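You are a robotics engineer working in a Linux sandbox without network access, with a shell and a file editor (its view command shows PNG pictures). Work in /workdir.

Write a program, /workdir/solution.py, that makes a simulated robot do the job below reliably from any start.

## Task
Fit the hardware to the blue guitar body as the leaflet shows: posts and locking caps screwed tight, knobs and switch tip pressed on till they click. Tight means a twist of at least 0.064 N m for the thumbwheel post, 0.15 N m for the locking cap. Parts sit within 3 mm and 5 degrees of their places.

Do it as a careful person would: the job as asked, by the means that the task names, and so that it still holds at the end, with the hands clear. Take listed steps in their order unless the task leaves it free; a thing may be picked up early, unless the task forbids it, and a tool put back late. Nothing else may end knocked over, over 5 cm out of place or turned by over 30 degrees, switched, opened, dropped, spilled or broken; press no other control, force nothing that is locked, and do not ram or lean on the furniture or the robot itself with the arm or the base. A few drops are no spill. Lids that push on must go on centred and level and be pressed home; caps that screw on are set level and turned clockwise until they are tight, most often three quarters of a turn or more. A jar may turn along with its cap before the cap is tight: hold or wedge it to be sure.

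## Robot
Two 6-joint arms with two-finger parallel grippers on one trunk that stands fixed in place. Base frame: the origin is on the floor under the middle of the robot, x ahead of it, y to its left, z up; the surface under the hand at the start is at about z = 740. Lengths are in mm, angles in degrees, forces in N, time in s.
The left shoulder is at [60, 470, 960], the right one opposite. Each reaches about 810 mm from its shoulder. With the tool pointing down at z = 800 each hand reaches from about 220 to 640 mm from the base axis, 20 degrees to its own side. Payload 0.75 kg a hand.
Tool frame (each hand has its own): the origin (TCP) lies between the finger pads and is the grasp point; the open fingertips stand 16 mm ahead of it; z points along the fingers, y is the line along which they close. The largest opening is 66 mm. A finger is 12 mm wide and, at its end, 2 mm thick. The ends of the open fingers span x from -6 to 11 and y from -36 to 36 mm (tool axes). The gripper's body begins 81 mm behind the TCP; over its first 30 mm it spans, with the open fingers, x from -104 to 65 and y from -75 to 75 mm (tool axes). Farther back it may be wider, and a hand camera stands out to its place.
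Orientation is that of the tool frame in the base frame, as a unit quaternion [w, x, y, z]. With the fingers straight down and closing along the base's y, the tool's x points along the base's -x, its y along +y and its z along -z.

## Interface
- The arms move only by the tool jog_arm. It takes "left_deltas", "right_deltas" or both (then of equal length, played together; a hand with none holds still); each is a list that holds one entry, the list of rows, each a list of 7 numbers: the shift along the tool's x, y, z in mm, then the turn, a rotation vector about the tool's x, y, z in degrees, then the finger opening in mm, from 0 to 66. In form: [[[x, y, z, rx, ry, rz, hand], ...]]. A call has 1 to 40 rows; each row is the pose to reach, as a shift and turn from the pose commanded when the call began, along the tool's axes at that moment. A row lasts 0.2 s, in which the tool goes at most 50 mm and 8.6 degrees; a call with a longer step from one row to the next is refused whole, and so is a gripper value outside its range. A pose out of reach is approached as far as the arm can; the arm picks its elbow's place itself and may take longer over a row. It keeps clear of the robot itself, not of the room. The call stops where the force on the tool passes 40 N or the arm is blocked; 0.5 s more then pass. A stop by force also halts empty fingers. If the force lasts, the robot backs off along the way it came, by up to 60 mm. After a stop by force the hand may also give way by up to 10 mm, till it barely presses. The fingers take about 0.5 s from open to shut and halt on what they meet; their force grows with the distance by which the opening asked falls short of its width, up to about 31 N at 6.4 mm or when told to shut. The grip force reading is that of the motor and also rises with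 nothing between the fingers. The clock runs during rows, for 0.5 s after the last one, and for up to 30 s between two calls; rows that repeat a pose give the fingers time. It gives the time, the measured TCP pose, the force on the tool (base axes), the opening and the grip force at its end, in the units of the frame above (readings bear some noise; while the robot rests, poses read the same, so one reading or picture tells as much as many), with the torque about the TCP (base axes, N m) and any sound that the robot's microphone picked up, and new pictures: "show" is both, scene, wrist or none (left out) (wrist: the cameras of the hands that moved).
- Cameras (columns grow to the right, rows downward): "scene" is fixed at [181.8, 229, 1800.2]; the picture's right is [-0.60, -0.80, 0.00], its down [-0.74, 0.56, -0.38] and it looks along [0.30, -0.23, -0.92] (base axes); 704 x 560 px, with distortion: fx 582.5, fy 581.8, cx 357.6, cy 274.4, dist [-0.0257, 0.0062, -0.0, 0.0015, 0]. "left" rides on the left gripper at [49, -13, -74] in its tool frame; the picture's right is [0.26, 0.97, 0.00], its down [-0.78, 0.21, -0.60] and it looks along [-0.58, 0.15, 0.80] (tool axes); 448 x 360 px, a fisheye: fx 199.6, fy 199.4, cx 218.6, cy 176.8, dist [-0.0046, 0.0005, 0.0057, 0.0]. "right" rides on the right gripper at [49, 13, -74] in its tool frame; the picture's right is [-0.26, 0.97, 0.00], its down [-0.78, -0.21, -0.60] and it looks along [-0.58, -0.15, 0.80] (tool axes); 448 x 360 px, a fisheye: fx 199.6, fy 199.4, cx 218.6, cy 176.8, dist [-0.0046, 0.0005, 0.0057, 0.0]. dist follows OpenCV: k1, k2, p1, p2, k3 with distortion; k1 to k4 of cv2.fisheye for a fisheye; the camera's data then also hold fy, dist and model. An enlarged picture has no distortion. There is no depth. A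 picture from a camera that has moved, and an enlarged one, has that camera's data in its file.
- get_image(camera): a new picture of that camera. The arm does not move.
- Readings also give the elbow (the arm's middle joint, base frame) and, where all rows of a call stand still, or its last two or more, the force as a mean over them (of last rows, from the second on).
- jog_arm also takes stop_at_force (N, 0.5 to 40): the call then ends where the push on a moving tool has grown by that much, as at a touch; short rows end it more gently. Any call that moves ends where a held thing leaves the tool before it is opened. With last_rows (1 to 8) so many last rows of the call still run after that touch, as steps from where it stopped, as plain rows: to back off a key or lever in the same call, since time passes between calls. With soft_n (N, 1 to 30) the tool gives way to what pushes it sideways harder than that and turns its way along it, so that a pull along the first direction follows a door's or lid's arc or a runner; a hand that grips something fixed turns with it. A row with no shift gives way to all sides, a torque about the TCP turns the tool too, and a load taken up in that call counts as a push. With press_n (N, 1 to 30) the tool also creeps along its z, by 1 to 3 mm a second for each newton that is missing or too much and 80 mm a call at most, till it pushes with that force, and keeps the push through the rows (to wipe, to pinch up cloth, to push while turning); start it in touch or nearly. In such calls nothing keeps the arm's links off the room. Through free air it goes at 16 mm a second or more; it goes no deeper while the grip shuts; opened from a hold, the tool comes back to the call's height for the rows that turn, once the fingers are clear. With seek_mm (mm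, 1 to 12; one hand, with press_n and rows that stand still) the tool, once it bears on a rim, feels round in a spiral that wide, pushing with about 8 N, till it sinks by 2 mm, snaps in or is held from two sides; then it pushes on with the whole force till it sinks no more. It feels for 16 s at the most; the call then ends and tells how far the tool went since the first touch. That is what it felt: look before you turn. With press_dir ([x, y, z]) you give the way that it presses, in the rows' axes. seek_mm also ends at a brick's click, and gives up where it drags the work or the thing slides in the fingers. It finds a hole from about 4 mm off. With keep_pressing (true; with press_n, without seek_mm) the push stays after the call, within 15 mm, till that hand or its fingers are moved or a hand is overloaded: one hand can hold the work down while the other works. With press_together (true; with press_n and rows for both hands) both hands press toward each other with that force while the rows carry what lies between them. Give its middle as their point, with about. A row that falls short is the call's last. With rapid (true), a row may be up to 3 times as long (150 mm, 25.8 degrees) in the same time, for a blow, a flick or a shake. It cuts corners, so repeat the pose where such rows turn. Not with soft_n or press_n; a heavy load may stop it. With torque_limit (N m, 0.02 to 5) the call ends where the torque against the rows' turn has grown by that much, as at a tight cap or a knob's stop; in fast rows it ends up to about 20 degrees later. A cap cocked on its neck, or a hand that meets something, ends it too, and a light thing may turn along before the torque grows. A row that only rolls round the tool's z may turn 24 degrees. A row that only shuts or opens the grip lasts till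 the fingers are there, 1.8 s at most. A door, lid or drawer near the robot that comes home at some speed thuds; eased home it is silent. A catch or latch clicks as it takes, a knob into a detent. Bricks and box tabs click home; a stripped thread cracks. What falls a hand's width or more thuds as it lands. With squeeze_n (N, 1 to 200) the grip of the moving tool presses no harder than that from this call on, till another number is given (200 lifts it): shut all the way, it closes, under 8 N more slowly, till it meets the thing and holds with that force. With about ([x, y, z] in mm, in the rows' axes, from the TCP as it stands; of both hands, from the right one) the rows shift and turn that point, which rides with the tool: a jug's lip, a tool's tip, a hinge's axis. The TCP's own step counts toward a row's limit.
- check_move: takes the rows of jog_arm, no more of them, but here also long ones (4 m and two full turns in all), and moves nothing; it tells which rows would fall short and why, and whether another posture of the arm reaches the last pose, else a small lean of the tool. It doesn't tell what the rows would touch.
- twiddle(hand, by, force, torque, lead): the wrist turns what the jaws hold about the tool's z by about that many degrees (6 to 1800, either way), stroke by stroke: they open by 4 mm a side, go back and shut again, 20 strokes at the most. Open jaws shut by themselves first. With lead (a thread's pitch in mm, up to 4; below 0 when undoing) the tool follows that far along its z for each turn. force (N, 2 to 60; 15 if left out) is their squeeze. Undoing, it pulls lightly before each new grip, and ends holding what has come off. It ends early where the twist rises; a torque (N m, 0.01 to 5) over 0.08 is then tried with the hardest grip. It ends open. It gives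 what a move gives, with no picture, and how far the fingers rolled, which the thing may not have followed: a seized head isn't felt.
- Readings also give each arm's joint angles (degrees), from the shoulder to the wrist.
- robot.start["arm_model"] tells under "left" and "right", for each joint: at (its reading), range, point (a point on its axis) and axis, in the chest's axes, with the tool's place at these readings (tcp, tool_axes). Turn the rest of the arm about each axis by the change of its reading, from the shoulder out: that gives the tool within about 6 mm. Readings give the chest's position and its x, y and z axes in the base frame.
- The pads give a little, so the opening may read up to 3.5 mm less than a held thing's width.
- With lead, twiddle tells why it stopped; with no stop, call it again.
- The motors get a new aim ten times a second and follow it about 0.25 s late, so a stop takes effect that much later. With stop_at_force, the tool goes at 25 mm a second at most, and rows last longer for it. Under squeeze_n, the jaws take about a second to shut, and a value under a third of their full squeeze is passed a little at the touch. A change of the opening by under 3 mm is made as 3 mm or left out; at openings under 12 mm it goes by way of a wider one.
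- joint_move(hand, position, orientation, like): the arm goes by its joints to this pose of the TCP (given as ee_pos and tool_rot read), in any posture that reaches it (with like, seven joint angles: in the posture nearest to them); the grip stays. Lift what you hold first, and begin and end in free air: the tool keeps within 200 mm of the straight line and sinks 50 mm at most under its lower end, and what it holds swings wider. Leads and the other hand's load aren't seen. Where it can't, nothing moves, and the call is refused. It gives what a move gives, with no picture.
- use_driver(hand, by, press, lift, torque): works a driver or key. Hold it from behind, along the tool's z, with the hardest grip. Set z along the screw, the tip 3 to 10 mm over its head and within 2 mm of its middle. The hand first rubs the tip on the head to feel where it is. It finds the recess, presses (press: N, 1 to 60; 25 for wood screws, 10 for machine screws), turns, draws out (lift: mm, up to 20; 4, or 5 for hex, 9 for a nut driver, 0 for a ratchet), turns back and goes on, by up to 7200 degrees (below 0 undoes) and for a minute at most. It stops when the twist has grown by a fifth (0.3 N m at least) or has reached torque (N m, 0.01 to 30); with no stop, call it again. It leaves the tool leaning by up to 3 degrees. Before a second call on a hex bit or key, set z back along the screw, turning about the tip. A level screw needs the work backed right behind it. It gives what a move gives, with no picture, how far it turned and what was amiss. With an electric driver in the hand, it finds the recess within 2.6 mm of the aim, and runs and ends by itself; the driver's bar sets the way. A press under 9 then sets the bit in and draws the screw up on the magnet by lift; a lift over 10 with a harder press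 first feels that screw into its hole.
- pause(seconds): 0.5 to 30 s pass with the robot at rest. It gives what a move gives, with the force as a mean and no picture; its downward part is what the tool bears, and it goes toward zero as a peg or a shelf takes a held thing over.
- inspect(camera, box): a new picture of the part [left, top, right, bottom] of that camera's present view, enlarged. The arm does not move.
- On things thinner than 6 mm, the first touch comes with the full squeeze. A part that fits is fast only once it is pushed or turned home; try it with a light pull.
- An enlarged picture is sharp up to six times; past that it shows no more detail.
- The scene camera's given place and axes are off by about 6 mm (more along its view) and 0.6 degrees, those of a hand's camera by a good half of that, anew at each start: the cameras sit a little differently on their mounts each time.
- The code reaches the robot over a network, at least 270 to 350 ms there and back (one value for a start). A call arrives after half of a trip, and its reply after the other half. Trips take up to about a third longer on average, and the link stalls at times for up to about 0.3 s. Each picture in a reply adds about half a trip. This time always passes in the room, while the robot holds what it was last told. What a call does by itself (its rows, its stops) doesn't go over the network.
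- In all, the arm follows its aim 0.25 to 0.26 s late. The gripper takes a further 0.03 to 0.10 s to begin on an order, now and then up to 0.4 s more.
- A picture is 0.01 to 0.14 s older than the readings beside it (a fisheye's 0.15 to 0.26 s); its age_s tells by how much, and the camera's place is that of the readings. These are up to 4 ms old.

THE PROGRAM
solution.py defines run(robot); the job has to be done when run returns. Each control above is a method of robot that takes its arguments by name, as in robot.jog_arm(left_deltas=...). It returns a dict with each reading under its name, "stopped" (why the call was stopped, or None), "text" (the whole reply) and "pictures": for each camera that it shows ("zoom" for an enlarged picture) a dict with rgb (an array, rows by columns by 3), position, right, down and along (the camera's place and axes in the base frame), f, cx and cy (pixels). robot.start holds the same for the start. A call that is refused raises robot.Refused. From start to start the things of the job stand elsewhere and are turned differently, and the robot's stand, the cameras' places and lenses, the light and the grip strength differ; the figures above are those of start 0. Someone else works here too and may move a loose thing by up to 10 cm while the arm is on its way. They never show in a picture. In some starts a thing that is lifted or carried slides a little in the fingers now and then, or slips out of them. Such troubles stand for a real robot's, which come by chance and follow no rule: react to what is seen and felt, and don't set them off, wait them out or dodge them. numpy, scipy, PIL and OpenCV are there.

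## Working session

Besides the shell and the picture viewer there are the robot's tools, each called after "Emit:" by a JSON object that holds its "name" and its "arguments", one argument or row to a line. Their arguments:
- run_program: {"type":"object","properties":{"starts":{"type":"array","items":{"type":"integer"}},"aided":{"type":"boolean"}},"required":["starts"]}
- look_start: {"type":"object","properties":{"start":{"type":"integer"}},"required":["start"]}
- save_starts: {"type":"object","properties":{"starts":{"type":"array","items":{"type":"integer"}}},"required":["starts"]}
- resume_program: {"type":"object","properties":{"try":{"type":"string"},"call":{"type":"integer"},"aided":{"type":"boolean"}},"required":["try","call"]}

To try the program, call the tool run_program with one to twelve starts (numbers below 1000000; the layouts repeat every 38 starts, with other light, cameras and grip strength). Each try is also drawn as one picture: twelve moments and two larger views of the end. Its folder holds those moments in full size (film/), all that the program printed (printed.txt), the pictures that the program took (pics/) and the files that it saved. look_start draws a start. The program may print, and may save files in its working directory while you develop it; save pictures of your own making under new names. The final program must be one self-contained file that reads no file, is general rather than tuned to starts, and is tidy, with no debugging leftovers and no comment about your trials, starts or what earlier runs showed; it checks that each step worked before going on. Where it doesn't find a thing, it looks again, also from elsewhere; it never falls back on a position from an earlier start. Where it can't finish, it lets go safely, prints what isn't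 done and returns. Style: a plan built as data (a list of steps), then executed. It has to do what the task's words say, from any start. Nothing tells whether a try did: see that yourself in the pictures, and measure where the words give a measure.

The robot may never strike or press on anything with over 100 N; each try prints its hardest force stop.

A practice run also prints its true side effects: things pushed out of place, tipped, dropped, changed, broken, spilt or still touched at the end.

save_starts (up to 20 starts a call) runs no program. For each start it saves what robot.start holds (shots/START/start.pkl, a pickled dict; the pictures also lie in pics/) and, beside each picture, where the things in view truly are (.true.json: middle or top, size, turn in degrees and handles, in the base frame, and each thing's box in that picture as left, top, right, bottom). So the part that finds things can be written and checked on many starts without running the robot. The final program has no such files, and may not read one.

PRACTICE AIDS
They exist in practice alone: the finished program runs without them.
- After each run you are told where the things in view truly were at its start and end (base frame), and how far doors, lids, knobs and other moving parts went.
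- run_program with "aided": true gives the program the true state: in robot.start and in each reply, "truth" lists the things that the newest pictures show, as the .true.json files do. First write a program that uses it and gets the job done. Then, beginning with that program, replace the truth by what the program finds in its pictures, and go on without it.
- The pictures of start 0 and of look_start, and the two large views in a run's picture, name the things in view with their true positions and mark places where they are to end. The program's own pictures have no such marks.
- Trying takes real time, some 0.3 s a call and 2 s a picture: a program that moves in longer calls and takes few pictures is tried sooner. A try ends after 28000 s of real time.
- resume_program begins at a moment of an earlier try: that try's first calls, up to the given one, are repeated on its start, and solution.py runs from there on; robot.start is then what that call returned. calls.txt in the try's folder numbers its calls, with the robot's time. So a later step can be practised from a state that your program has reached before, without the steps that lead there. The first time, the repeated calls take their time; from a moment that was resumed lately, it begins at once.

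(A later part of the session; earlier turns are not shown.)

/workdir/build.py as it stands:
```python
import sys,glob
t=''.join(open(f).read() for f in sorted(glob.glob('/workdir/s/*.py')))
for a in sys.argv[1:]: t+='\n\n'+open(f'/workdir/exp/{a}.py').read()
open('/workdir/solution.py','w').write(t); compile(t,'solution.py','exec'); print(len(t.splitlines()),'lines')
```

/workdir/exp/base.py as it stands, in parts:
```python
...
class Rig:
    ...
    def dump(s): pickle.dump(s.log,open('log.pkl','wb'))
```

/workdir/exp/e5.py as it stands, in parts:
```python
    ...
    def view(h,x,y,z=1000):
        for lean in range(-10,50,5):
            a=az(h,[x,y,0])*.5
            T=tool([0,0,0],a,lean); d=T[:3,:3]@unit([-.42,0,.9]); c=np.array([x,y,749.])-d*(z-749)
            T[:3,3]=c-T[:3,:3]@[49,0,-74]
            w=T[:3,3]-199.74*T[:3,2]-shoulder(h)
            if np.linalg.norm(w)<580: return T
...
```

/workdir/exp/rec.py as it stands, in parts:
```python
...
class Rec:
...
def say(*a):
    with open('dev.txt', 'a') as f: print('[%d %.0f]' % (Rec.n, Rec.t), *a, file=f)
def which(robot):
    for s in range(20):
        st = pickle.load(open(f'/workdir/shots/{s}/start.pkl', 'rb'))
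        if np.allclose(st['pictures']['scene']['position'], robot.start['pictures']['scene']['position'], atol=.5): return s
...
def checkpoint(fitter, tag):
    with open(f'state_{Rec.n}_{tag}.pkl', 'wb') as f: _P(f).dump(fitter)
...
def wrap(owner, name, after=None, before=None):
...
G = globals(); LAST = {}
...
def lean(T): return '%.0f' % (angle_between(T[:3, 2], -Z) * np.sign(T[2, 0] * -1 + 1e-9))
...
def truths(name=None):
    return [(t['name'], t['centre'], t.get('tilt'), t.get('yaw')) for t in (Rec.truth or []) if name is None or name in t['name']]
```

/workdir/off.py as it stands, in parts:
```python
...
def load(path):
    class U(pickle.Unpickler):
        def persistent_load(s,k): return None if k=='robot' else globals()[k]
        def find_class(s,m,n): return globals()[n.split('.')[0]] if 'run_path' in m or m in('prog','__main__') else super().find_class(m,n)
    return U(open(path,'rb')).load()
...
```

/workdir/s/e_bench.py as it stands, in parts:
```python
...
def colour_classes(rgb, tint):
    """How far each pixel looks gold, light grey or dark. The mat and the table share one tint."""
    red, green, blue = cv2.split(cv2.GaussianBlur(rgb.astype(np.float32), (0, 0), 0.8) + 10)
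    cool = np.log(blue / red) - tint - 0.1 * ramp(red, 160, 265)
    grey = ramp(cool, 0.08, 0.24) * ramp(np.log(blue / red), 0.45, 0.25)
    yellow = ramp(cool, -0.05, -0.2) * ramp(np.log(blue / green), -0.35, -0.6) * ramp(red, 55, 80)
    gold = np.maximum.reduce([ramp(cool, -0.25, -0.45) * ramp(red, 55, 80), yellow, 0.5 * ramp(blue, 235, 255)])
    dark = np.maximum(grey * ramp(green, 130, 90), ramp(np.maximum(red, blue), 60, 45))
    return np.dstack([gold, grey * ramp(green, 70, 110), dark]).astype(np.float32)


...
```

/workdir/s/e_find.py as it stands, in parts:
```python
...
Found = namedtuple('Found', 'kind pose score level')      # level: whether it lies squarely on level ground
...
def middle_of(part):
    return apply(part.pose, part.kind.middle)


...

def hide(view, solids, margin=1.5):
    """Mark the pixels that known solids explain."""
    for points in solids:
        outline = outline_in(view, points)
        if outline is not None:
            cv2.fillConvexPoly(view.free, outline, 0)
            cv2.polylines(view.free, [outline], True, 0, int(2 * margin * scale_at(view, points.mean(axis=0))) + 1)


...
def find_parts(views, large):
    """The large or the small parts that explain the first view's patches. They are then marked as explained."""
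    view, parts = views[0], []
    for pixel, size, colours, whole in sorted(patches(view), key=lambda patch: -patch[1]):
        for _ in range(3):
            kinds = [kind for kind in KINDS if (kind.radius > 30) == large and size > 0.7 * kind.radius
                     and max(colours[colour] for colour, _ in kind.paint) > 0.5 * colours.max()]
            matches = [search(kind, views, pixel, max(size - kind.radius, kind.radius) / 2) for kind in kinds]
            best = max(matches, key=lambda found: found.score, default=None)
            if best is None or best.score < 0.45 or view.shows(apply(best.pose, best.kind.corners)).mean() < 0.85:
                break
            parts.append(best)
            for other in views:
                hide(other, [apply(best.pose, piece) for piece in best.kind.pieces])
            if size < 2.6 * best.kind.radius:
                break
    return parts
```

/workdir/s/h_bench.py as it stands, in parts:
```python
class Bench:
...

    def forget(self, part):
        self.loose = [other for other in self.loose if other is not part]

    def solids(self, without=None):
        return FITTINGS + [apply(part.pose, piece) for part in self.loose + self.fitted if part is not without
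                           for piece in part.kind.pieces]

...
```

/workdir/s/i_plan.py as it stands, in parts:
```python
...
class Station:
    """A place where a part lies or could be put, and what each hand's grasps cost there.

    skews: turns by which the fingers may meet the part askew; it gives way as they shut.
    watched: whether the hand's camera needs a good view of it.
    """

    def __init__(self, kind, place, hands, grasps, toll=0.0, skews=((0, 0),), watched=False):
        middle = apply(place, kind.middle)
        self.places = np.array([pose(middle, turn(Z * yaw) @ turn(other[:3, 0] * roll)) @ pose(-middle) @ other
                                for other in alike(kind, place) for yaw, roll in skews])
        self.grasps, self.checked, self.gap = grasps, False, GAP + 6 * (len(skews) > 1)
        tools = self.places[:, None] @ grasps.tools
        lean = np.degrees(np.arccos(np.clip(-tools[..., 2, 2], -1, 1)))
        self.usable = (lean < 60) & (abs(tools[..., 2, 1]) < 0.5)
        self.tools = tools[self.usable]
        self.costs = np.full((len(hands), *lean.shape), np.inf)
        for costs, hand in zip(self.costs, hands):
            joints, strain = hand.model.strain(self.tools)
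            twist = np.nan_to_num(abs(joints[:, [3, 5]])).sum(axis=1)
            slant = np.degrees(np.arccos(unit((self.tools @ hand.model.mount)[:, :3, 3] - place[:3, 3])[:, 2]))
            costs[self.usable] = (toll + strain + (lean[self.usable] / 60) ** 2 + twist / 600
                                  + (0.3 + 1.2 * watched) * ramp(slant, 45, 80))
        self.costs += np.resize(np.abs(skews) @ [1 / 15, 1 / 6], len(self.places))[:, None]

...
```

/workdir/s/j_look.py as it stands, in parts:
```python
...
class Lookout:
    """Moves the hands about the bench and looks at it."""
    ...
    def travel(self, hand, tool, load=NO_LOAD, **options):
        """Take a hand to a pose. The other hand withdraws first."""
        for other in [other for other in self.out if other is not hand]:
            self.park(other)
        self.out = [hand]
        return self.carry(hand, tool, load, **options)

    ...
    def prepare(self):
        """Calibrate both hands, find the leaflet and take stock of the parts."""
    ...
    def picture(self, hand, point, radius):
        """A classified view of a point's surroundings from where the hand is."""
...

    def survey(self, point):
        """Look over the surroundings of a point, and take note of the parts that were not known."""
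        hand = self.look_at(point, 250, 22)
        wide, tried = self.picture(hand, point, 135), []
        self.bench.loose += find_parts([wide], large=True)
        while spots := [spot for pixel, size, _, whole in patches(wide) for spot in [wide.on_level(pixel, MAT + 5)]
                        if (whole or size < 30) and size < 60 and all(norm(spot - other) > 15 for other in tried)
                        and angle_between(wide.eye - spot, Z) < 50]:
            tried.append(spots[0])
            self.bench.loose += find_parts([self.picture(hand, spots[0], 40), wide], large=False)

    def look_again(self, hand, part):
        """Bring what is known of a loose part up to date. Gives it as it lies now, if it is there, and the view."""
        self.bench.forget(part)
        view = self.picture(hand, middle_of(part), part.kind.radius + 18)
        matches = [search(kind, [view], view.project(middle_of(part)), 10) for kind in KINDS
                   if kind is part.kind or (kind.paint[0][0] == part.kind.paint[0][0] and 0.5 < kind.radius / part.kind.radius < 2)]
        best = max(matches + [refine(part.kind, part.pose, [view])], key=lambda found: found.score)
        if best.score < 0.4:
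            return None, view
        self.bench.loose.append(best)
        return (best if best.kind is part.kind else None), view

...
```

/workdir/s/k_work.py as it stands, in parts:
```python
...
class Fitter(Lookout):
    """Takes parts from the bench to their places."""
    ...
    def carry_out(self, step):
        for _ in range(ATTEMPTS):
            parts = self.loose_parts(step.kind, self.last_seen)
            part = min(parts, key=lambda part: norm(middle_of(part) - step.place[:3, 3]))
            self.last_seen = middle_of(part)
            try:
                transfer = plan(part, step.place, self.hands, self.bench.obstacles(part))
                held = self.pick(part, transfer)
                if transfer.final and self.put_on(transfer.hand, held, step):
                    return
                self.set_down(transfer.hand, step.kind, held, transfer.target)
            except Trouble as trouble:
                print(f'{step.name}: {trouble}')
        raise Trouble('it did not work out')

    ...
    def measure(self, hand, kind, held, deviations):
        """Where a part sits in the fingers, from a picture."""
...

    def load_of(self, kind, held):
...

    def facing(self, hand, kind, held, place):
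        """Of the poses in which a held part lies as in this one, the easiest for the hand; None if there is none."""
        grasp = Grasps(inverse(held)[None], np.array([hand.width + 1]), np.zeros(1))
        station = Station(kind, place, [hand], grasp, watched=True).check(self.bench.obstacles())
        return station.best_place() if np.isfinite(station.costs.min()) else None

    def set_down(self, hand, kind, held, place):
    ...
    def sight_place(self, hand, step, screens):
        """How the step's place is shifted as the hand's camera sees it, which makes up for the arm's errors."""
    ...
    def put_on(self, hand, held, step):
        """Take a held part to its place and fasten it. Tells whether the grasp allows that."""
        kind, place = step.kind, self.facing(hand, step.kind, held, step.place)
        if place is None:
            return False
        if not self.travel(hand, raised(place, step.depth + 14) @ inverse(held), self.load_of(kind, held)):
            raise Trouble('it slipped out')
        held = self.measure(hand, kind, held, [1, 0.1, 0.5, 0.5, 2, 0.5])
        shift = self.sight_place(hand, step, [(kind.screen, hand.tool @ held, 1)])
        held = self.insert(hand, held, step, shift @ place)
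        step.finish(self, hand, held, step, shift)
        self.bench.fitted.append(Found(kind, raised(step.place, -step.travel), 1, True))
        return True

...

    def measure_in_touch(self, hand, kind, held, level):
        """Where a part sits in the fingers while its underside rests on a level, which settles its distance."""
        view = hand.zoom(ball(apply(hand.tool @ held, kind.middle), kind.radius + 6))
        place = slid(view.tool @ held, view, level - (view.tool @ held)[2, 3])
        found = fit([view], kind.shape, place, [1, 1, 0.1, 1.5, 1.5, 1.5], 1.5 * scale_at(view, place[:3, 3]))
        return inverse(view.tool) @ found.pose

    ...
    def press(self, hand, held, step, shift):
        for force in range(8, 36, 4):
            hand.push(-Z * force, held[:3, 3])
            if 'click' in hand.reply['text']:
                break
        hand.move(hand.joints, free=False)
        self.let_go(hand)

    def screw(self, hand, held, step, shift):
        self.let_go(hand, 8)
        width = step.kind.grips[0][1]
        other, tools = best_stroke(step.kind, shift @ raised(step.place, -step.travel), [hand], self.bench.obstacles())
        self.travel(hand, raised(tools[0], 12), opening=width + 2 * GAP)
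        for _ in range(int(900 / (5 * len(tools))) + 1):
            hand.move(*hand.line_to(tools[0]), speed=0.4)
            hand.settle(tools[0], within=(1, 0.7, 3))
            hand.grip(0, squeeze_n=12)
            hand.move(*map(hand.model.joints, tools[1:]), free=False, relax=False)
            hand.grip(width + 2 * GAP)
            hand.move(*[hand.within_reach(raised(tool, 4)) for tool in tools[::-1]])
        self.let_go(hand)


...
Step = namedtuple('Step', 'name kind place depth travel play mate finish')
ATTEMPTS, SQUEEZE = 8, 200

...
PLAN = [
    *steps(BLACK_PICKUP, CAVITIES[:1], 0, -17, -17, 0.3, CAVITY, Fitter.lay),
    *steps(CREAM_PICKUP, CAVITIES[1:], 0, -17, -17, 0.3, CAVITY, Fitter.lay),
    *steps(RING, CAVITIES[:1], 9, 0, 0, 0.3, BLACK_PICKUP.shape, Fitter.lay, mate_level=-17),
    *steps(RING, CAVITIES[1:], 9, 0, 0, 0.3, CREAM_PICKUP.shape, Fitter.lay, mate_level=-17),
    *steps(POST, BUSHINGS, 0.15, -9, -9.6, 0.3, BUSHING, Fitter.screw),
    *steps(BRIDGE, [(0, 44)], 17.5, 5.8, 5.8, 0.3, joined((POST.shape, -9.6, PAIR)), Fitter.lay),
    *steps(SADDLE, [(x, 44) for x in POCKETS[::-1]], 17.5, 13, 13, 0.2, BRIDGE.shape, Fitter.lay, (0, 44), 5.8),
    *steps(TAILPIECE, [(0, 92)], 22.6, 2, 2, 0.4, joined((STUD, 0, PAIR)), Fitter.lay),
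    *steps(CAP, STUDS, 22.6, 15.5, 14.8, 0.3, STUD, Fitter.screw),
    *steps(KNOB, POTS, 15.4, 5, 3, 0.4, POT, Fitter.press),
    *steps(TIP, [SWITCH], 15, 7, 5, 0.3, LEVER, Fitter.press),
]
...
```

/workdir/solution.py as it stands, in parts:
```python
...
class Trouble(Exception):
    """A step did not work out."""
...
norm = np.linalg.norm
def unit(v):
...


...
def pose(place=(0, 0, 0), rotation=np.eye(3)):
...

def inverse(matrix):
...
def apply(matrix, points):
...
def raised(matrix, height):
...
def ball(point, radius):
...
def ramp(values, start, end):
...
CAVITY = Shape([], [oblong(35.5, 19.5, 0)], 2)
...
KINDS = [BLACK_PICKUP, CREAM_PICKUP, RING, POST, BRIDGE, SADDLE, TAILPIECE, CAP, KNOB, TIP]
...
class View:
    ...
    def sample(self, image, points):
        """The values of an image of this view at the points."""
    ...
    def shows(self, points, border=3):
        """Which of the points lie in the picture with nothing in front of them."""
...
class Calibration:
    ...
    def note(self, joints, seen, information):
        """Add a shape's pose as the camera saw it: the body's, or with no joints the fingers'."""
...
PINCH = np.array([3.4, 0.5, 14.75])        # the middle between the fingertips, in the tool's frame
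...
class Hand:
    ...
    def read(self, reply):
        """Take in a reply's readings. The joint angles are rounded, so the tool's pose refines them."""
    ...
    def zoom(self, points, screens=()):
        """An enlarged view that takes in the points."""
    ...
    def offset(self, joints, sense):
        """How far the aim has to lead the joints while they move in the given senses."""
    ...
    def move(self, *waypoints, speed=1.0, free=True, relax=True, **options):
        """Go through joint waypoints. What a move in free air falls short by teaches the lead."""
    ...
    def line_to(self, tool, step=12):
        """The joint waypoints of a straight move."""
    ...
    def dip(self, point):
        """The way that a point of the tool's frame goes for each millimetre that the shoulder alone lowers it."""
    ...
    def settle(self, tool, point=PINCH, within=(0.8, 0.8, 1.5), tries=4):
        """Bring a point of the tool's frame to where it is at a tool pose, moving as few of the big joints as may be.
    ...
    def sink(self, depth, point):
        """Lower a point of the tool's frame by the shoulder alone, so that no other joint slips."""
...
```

```bash
cd /workdir; python3 - <<'E'
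import re
def sub(f,a,b):
    t=open(f).read(); assert t.count(a)==1,(f,a,t.count(a)); open(f,'w').write(t.replace(a,b))
sub('s/e_bench.py',"""    gold = np.maximum.reduce([ramp(cool, -0.25, -0.45) * ramp(red, 55, 80), yellow, 0.5 * ramp(blue, 235, 255)])
""","""    pale = ramp(np.log(green * green / red / blue), 0.25, 0.33) * ramp(green, 120, 150)
    gold = np.maximum.reduce([ramp(cool, -0.25, -0.45) * ramp(red, 55, 80), yellow, pale, 0.5 * ramp(blue, 235, 255)])
""")
sub('s/e_find.py',"""            if best is None or best.score < 0.45 or view.shows(apply(best.pose, best.kind.corners)).mean() < 0.85:
                break
""","""            if best is None or best.score < 0.45:
                break
            points = apply(best.pose, best.kind.shape.points)
            if view.shows(points).mean() < (0.6 if large and best.score > 0.6 else 0.85) or \\
                    view.sample(view.free, points).mean() < 0.5:
                break
""")
sub('s/e_find.py',"def hide(view, solids, margin=1.5):","def hide(view, solids, margin=2):")
sub('s/h_bench.py',"""    def forget(self, part):""","""    def note(self, parts):
        \"\"\"Add loose parts, in place of those that were thought to lie there.\"\"\"
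        for part in parts:
            self.loose = [other for other in self.loose if not 0.5 < other.kind.radius / part.kind.radius < 2
                          or norm(middle_of(other) - middle_of(part)) > 7] + [part]

    def forget(self, part):""")
sub('s/j_look.py',"self.bench.loose += find_parts([wide], large=True)","self.bench.note(find_parts([wide], large=True))")
sub('s/j_look.py',"self.bench.loose += find_parts([self.picture(hand, spots[0], 40), wide], large=False)","self.bench.note(find_parts([self.picture(hand, spots[0], 40), wide], large=False))")
sub('s/j_look.py',"        self.bench.loose.append(best)\n","        self.bench.note([best])\n")
sub('s/j_look.py',"""        wide, tried = self.picture(hand, point, 135), []
""","""        wide = self.picture(hand, point, 135)
        tried = [middle_of(part) for part in self.bench.loose if part.kind.radius < 30]
        hide(wide, self.bench.solids(), 4)
""")
sub('s/j_look.py',"all(norm(spot - other) > 15 for other in tried)","all(norm(spot - other) > 12 for other in tried)")
sub('s/i_plan.py',"toll=0.0, skews=((0, 0),), watched=False):","toll=0.0, skews=((0, 0),), watched=False, slack=0):")
sub('s/i_plan.py',"(lean < 60) & (abs(tools[..., 2, 1]) < 0.5)","(lean < 60 + slack) & (abs(tools[..., 2, 1]) < 0.5 + slack / 100)")
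sub('s/i_plan.py',"""    watched: whether the hand's camera needs a good view of it.
""","""    watched: whether the hand's camera needs a good view of it.
    slack: how much farther than usual the tool may lean.
""")
f='s/k_work.py'
sub(f,"grasp, watched=True)","grasp, watched=True, slack=15)")
sub(f,"""                self.set_down(transfer.hand, step.kind, held, transfer.target)
""","""                self.set_down(transfer.hand, step.kind, held, transfer.source if transfer.final else transfer.target)
""")
t=open(f).read()
a=t.index("        if not self.travel(hand, raised(place, step.depth + 14)"); b=t.index("    def measure_in_touch")
t=t[:a]+'''        mouth = raised(place, step.depth)
        aside, height = (mouth @ inverse(held))[:3, :3] @ ASIDE, max(14, 30 - mouth[2, 3])
        hover = pose(Z * height + aside * [1, 1, 0] * max(min(kind.radius, 26) + 4 - height * aside[2], 0)) @ mouth
        if not self.travel(hand, hover @ inverse(held), self.load_of(kind, held)):
            raise Trouble('it slipped out')
        held = self.measure(hand, kind, held, [1, 0.1, 0.5, 0.5, 2, 0.5])
        shift = self.sight_place(hand, step, [(kind.screen, hand.tool @ held, 1)])
        held = self.insert(hand, held, step, shift @ place)
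        step.finish(self, hand, held, step, shift)
        self.bench.fitted.append(Found(kind, raised(step.place, -step.travel), 1, True))
        return True

    def insert(self, hand, held, step, place):
        """Lower a part onto its mate. Each landing on the rim rules out a patch of where the opening may be."""
        mouth, kind = raised(place, step.depth), step.kind
        offsets = np.mgrid[-2:2:41j, -2:2:41j, 0:1].reshape(3, -1).T
        odds = np.exp(-0.5 * (norm(offsets, axis=1) / 0.5) ** 2)
        hand.move(*hand.line_to(raised(mouth, 14) @ inverse(held))[:-1],
                  *hand.line_to(pose(-3 * hand.dip(held[:3, 3])) @ mouth @ inverse(held))[-1:], speed=0.4)
        for _ in range(HOPS):
            point, best = held[:3, 3], offsets[cv2.GaussianBlur(odds.reshape(41, 41), (0, 0), 10 * step.play).argmax()]
            hand.settle(pose(best - 2.5 * hand.dip(point)) @ mouth @ inverse(held), point,
                        (step.play, 1.2, min(60 * step.play / kind.radius, 1.5)))
            hand.sink(apply(hand.tool, point)[2] - mouth[2, 3] + 4, point)
            if apply(hand.tool, point)[2] < mouth[2, 3] - 0.8 and self.lower(hand, held, place[2, 3]) < mouth[2, 3] - 3:
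                return held
            held = self.measure_in_touch(hand, kind, held, mouth[2, 3])
            tried = (hand.tool @ held - mouth)[:3, 3] * [1, 1, 0]
            odds *= 1 - 0.9 * ramp(abs(offsets - tried).max(axis=1), step.play + 0.2, step.play - 0.1)
            hand.sink(-2.5, point)
        raise Trouble('it does not go in')

    def lower(self, hand, held, level):
        """Lower a held part to a level, or until something stops it. Gives the height that it reaches."""
        before, height = np.inf, (hand.tool @ held)[2, 3]
        while level + 0.5 < height < before - 1:
            hand.move(*hand.line_to(raised(hand.tool, -min(height - level + 2, 7))), speed=0.3, free=False)
            before, height = height, (hand.tool @ held)[2, 3]
        return height

'''+t[b:]
t=t.replace("if 'click' in hand.reply['text']:","if 'snap' in hand.reply['text']:").replace("range(8, 36, 4)","range(8, 25, 4)")
t=t.replace("ATTEMPTS, SQUEEZE = 8, 200","ATTEMPTS, HOPS, SQUEEZE = 8, 14, 200\nASIDE = unit((-0.89, 0, -0.45))        # across the camera's line of sight to the fingertips, in the tool's frame\nTWIST = [12, 1300]")
t=t.replace("int(900 / (5","int(TWIST[1] / (5").replace("squeeze_n=12","squeeze_n=TWIST[0]")
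t=t.replace("0, -17, -17, 0.3, CAVITY","0, -16, -16, 0.4, CAVITY").replace("9, 0, 0, 0.3","10, 0, 0, 0.4").replace("mate_level=-17","mate_level=-16")
t=t.replace("0.15, -9, -9.6, 0.3","0.15, -9, -9.6, 0.5").replace("5.8, 5.8, 0.3","5.8, 5.8, 0.5").replace("17.5, 13, 13, 0.2","17.5, 10, 12, 0.2").replace("22.6, 15.5, 14.8, 0.3","22.6, 15.5, 14.8, 0.5")
t=t.replace("15.4, 5, 3, 0.4","15.4, 4.7, 2.3, 0.6").replace("15, 7, 5, 0.3","15, 7, 5, 0.4")
open(f,'w').write(t)
E
cat > exp/x1.py <<'E'
JOBS = {0: [4, 5, 6, 7, 8], 1: [4, 5, 6, 7, 8], 16: [4, 5, 6, 7, 8], 10: [4, 5, 6, 7, 8], 6: [4, 13, 14], 5: [13, 14, 15], 18: [13, 14, 15], 12: [13, 14, 19],
        7: [16, 17, 18, 19], 2: [16, 17, 19], 11: [0, 1, 2, 3], 4: [0, 1, 2, 3]}
SQ = {0: (12, 12), 1: (12, 200), 16: (8, 16), 10: (200, 20), 6: (12, 200), 5: (200, 200), 18: (16, 200), 12: (200, 200)}
def _push(r, b, h, F, p): say('  push', F, apply(h.tool, p), 'F', h.reply.get(h.side + '_mean force'), 'lag', h.aim - h.joints)
wrap(Hand, 'push', _push)
def near(name): return [t[1:] for t in truths(name) if abs(t[1][1] + 50) < 180]
def _move(r, b, h, *w, **k):
    if k.get('relax') is False:
        say('  turned lag', h.aim - h.joints - h.offset(h.joints, 0), 'T', h.reply[h.side + '_ft_torque'], 'F', h.reply[h.side + '_ft_force'], 'w', h.width, apply(h.tool, PINCH), h.reply[h.side + '_finger_force'])
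        h.zoom(ball(apply(h.tool, PINCH), 22)); say('    ', near(LAST['name']))
wrap(Hand, 'move', _move)
wrap(Fitter, 'lower', lambda r, b, s, h, held, level: say('  lowered', (h.tool @ held)[:3, 3], 'F', h.reply[h.side + '_ft_force']))
wrap(Fitter, 'let_go', lambda r, b, s, h, *a: (h.zoom(ball(apply(h.tool, PINCH) - (a[0] if a else 28) * Z, LAST['radius'] + 12)), say('  let go', near(LAST['name']))))
def run(robot):
    s = which(robot); robot = Rec(robot); t0 = time.process_time(); n = 0
    try:
        fitter = Fitter(robot); fitter.prepare(); say('cpu', time.process_time() - t0, sorted(p.kind.name[:3] for p in fitter.bench.loose), len(fitter.bench.loose))
        for k in JOBS[s]:
            step = PLAN[k]; say('STEP', step.name); LAST.update(name=step.kind.name, radius=step.kind.radius)
            if k in (4, 6, 7, 14): checkpoint(fitter, k)
            if step.finish is Fitter.screw: TWIST[0] = SQ[s][n]; n += 1; say('squeeze', TWIST)
            fitter.carry_out(step)
    except Exception: say(traceback.format_exc()); print(traceback.format_exc()[-100:])
    say('cpu', time.process_time() - t0)
ATTEMPTS = 5
_loose = Lookout.loose_parts
def loose_parts(self, kind, near=None):
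    if Rec.t > 750: raise RuntimeError('late')
    return _loose(self, kind, near)
Lookout.loose_parts = loose_parts
E
cat > rp.py <<'E'
"""offline replay of a run; keeps FITS (call, who, args, result) and VIEWS"""
import sys,os,pickle,glob,json
from PIL import Image
import numpy as np
def calls(run):
    f=open(f'/workdir/runs/{run}/log.pkl','rb'); L=[]
    while True:
        try: L.append(pickle.load(f))
        except (EOFError,pickle.UnpicklingError): return L
def files(run,L):
    F={}
    for cam in ('left','right','scene','zoom'):
        fs=sorted(glob.glob(f'/workdir/runs/{run}/pics/*_{cam}.png'),key=lambda f:int(f.split('/')[-1].split('_')[0]))
        F.update(zip([(c[0],cam) for c in L if cam in c[3]['pictures']],fs))
    return F
class End(BaseException): pass
class Replay:
    replay=1
    class Refused(Exception): pass
    def __init__(s,run,first=0,last=None):
        L=calls(run); s.F=files(run,L); s.L={c[0]:c for c in L}; s.i=first; s.last=last or max(s.L); s.start=s.filled(s.L[first])
    def filled(s,c):
        n,name,k,r=c; r=dict(r); r['pictures']={cam:{**p,'rgb':np.array(Image.open(s.F[n,cam]).convert('RGB'))} for cam,p in r['pictures'].items()}; return r
    def __getattr__(s,name):
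        def call(**k):
            s.i+=1
            if s.i>s.last: raise End()
            c=s.L[s.i]
            if c[1]!=name: print('DIVERGED at',s.i,c[1],name); raise End()
            return s.filled(c)
        return call
def program(run,src=None):
    g={'__name__':'prog'}; exec(compile(open(src or f'/workdir/runs/{run}/solution.py').read(),'solution.py','exec'),g); return g
def trace(run,last=None,src=None,quiet=True):
    g=program(run,src); R=Replay(run,0,last); FITS=[]; VIEWS={}
    os.makedirs('/tmp/rp',exist_ok=True); os.chdir('/tmp/rp'); g['checkpoint']=lambda *a:None
    g['say']=(lambda *a:None) if quiet else (lambda *a:print(R.i,*a))
    g['wrap'](g,'fit',lambda r,b,*a,**k:FITS.append((R.i,sys._getframe(2).f_code.co_name,a,r)))
    g['wrap'](g['Hand'],'view_of',lambda r,b,h,*a:(VIEWS.__setitem__(R.i,r),setattr(r,'side',h.side),setattr(r,'n',R.i)))
    try: g['run'](R)
    except End: pass
    os.chdir('/workdir'); return g,FITS,VIEWS
E
cat >> exp/rec.py <<'E'
def _name(o): return next((k for k, v in G.items() if v is o), None)
def _fit(r, b, views, shape, start, *a, **k):
    who = sys._getframe(2).f_code.co_name
    who = who if who != 'g' else sys._getframe(3).f_code.co_name
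    if who not in ('refine', 'calibrate') and not hasattr(G.get('ROBOT'), 'replay_only'):
        name = next((_name(k) + '.shape' for k in KINDS if k.shape is shape), None) or _name(shape) or next(('PLAN[%d].mate[0]' % i for i, s in enumerate(PLAN) if s.mate[0] is shape), '?')
        with open('fits.pkl', 'ab') as f: pickle.dump((Rec.n, who, name, start, a, tuple(r)), f)
wrap(G, 'fit', _fit)
def _view(v, b, h, picture, screens):
    with open('seen.pkl', 'ab') as f:
        pickle.dump((Rec.n, h.side, v.camera, v.tool, v.tint, h.width, h.opening, [(next((_name(k) + '.screen' for k in KINDS if k.screen is sh), None) or _name(sh), T, m) for sh, T, m in screens]), f)
wrap(Hand, 'view_of', _view)
E
python3 build.py rec x1; python3 -c "
exec(open('solution.py').read())
print([ (s.name,s.depth) for s in PLAN][:5])"
```

```text
1806 lines
[('black pickup at 0, 0', 16), ('cream pickup at 0, -88', 16), ('pickup ring at 0, 0', 10), ('pickup ring at 0, -88', 10), ('thumbwheel post at 43, 44', 9.15)]
```

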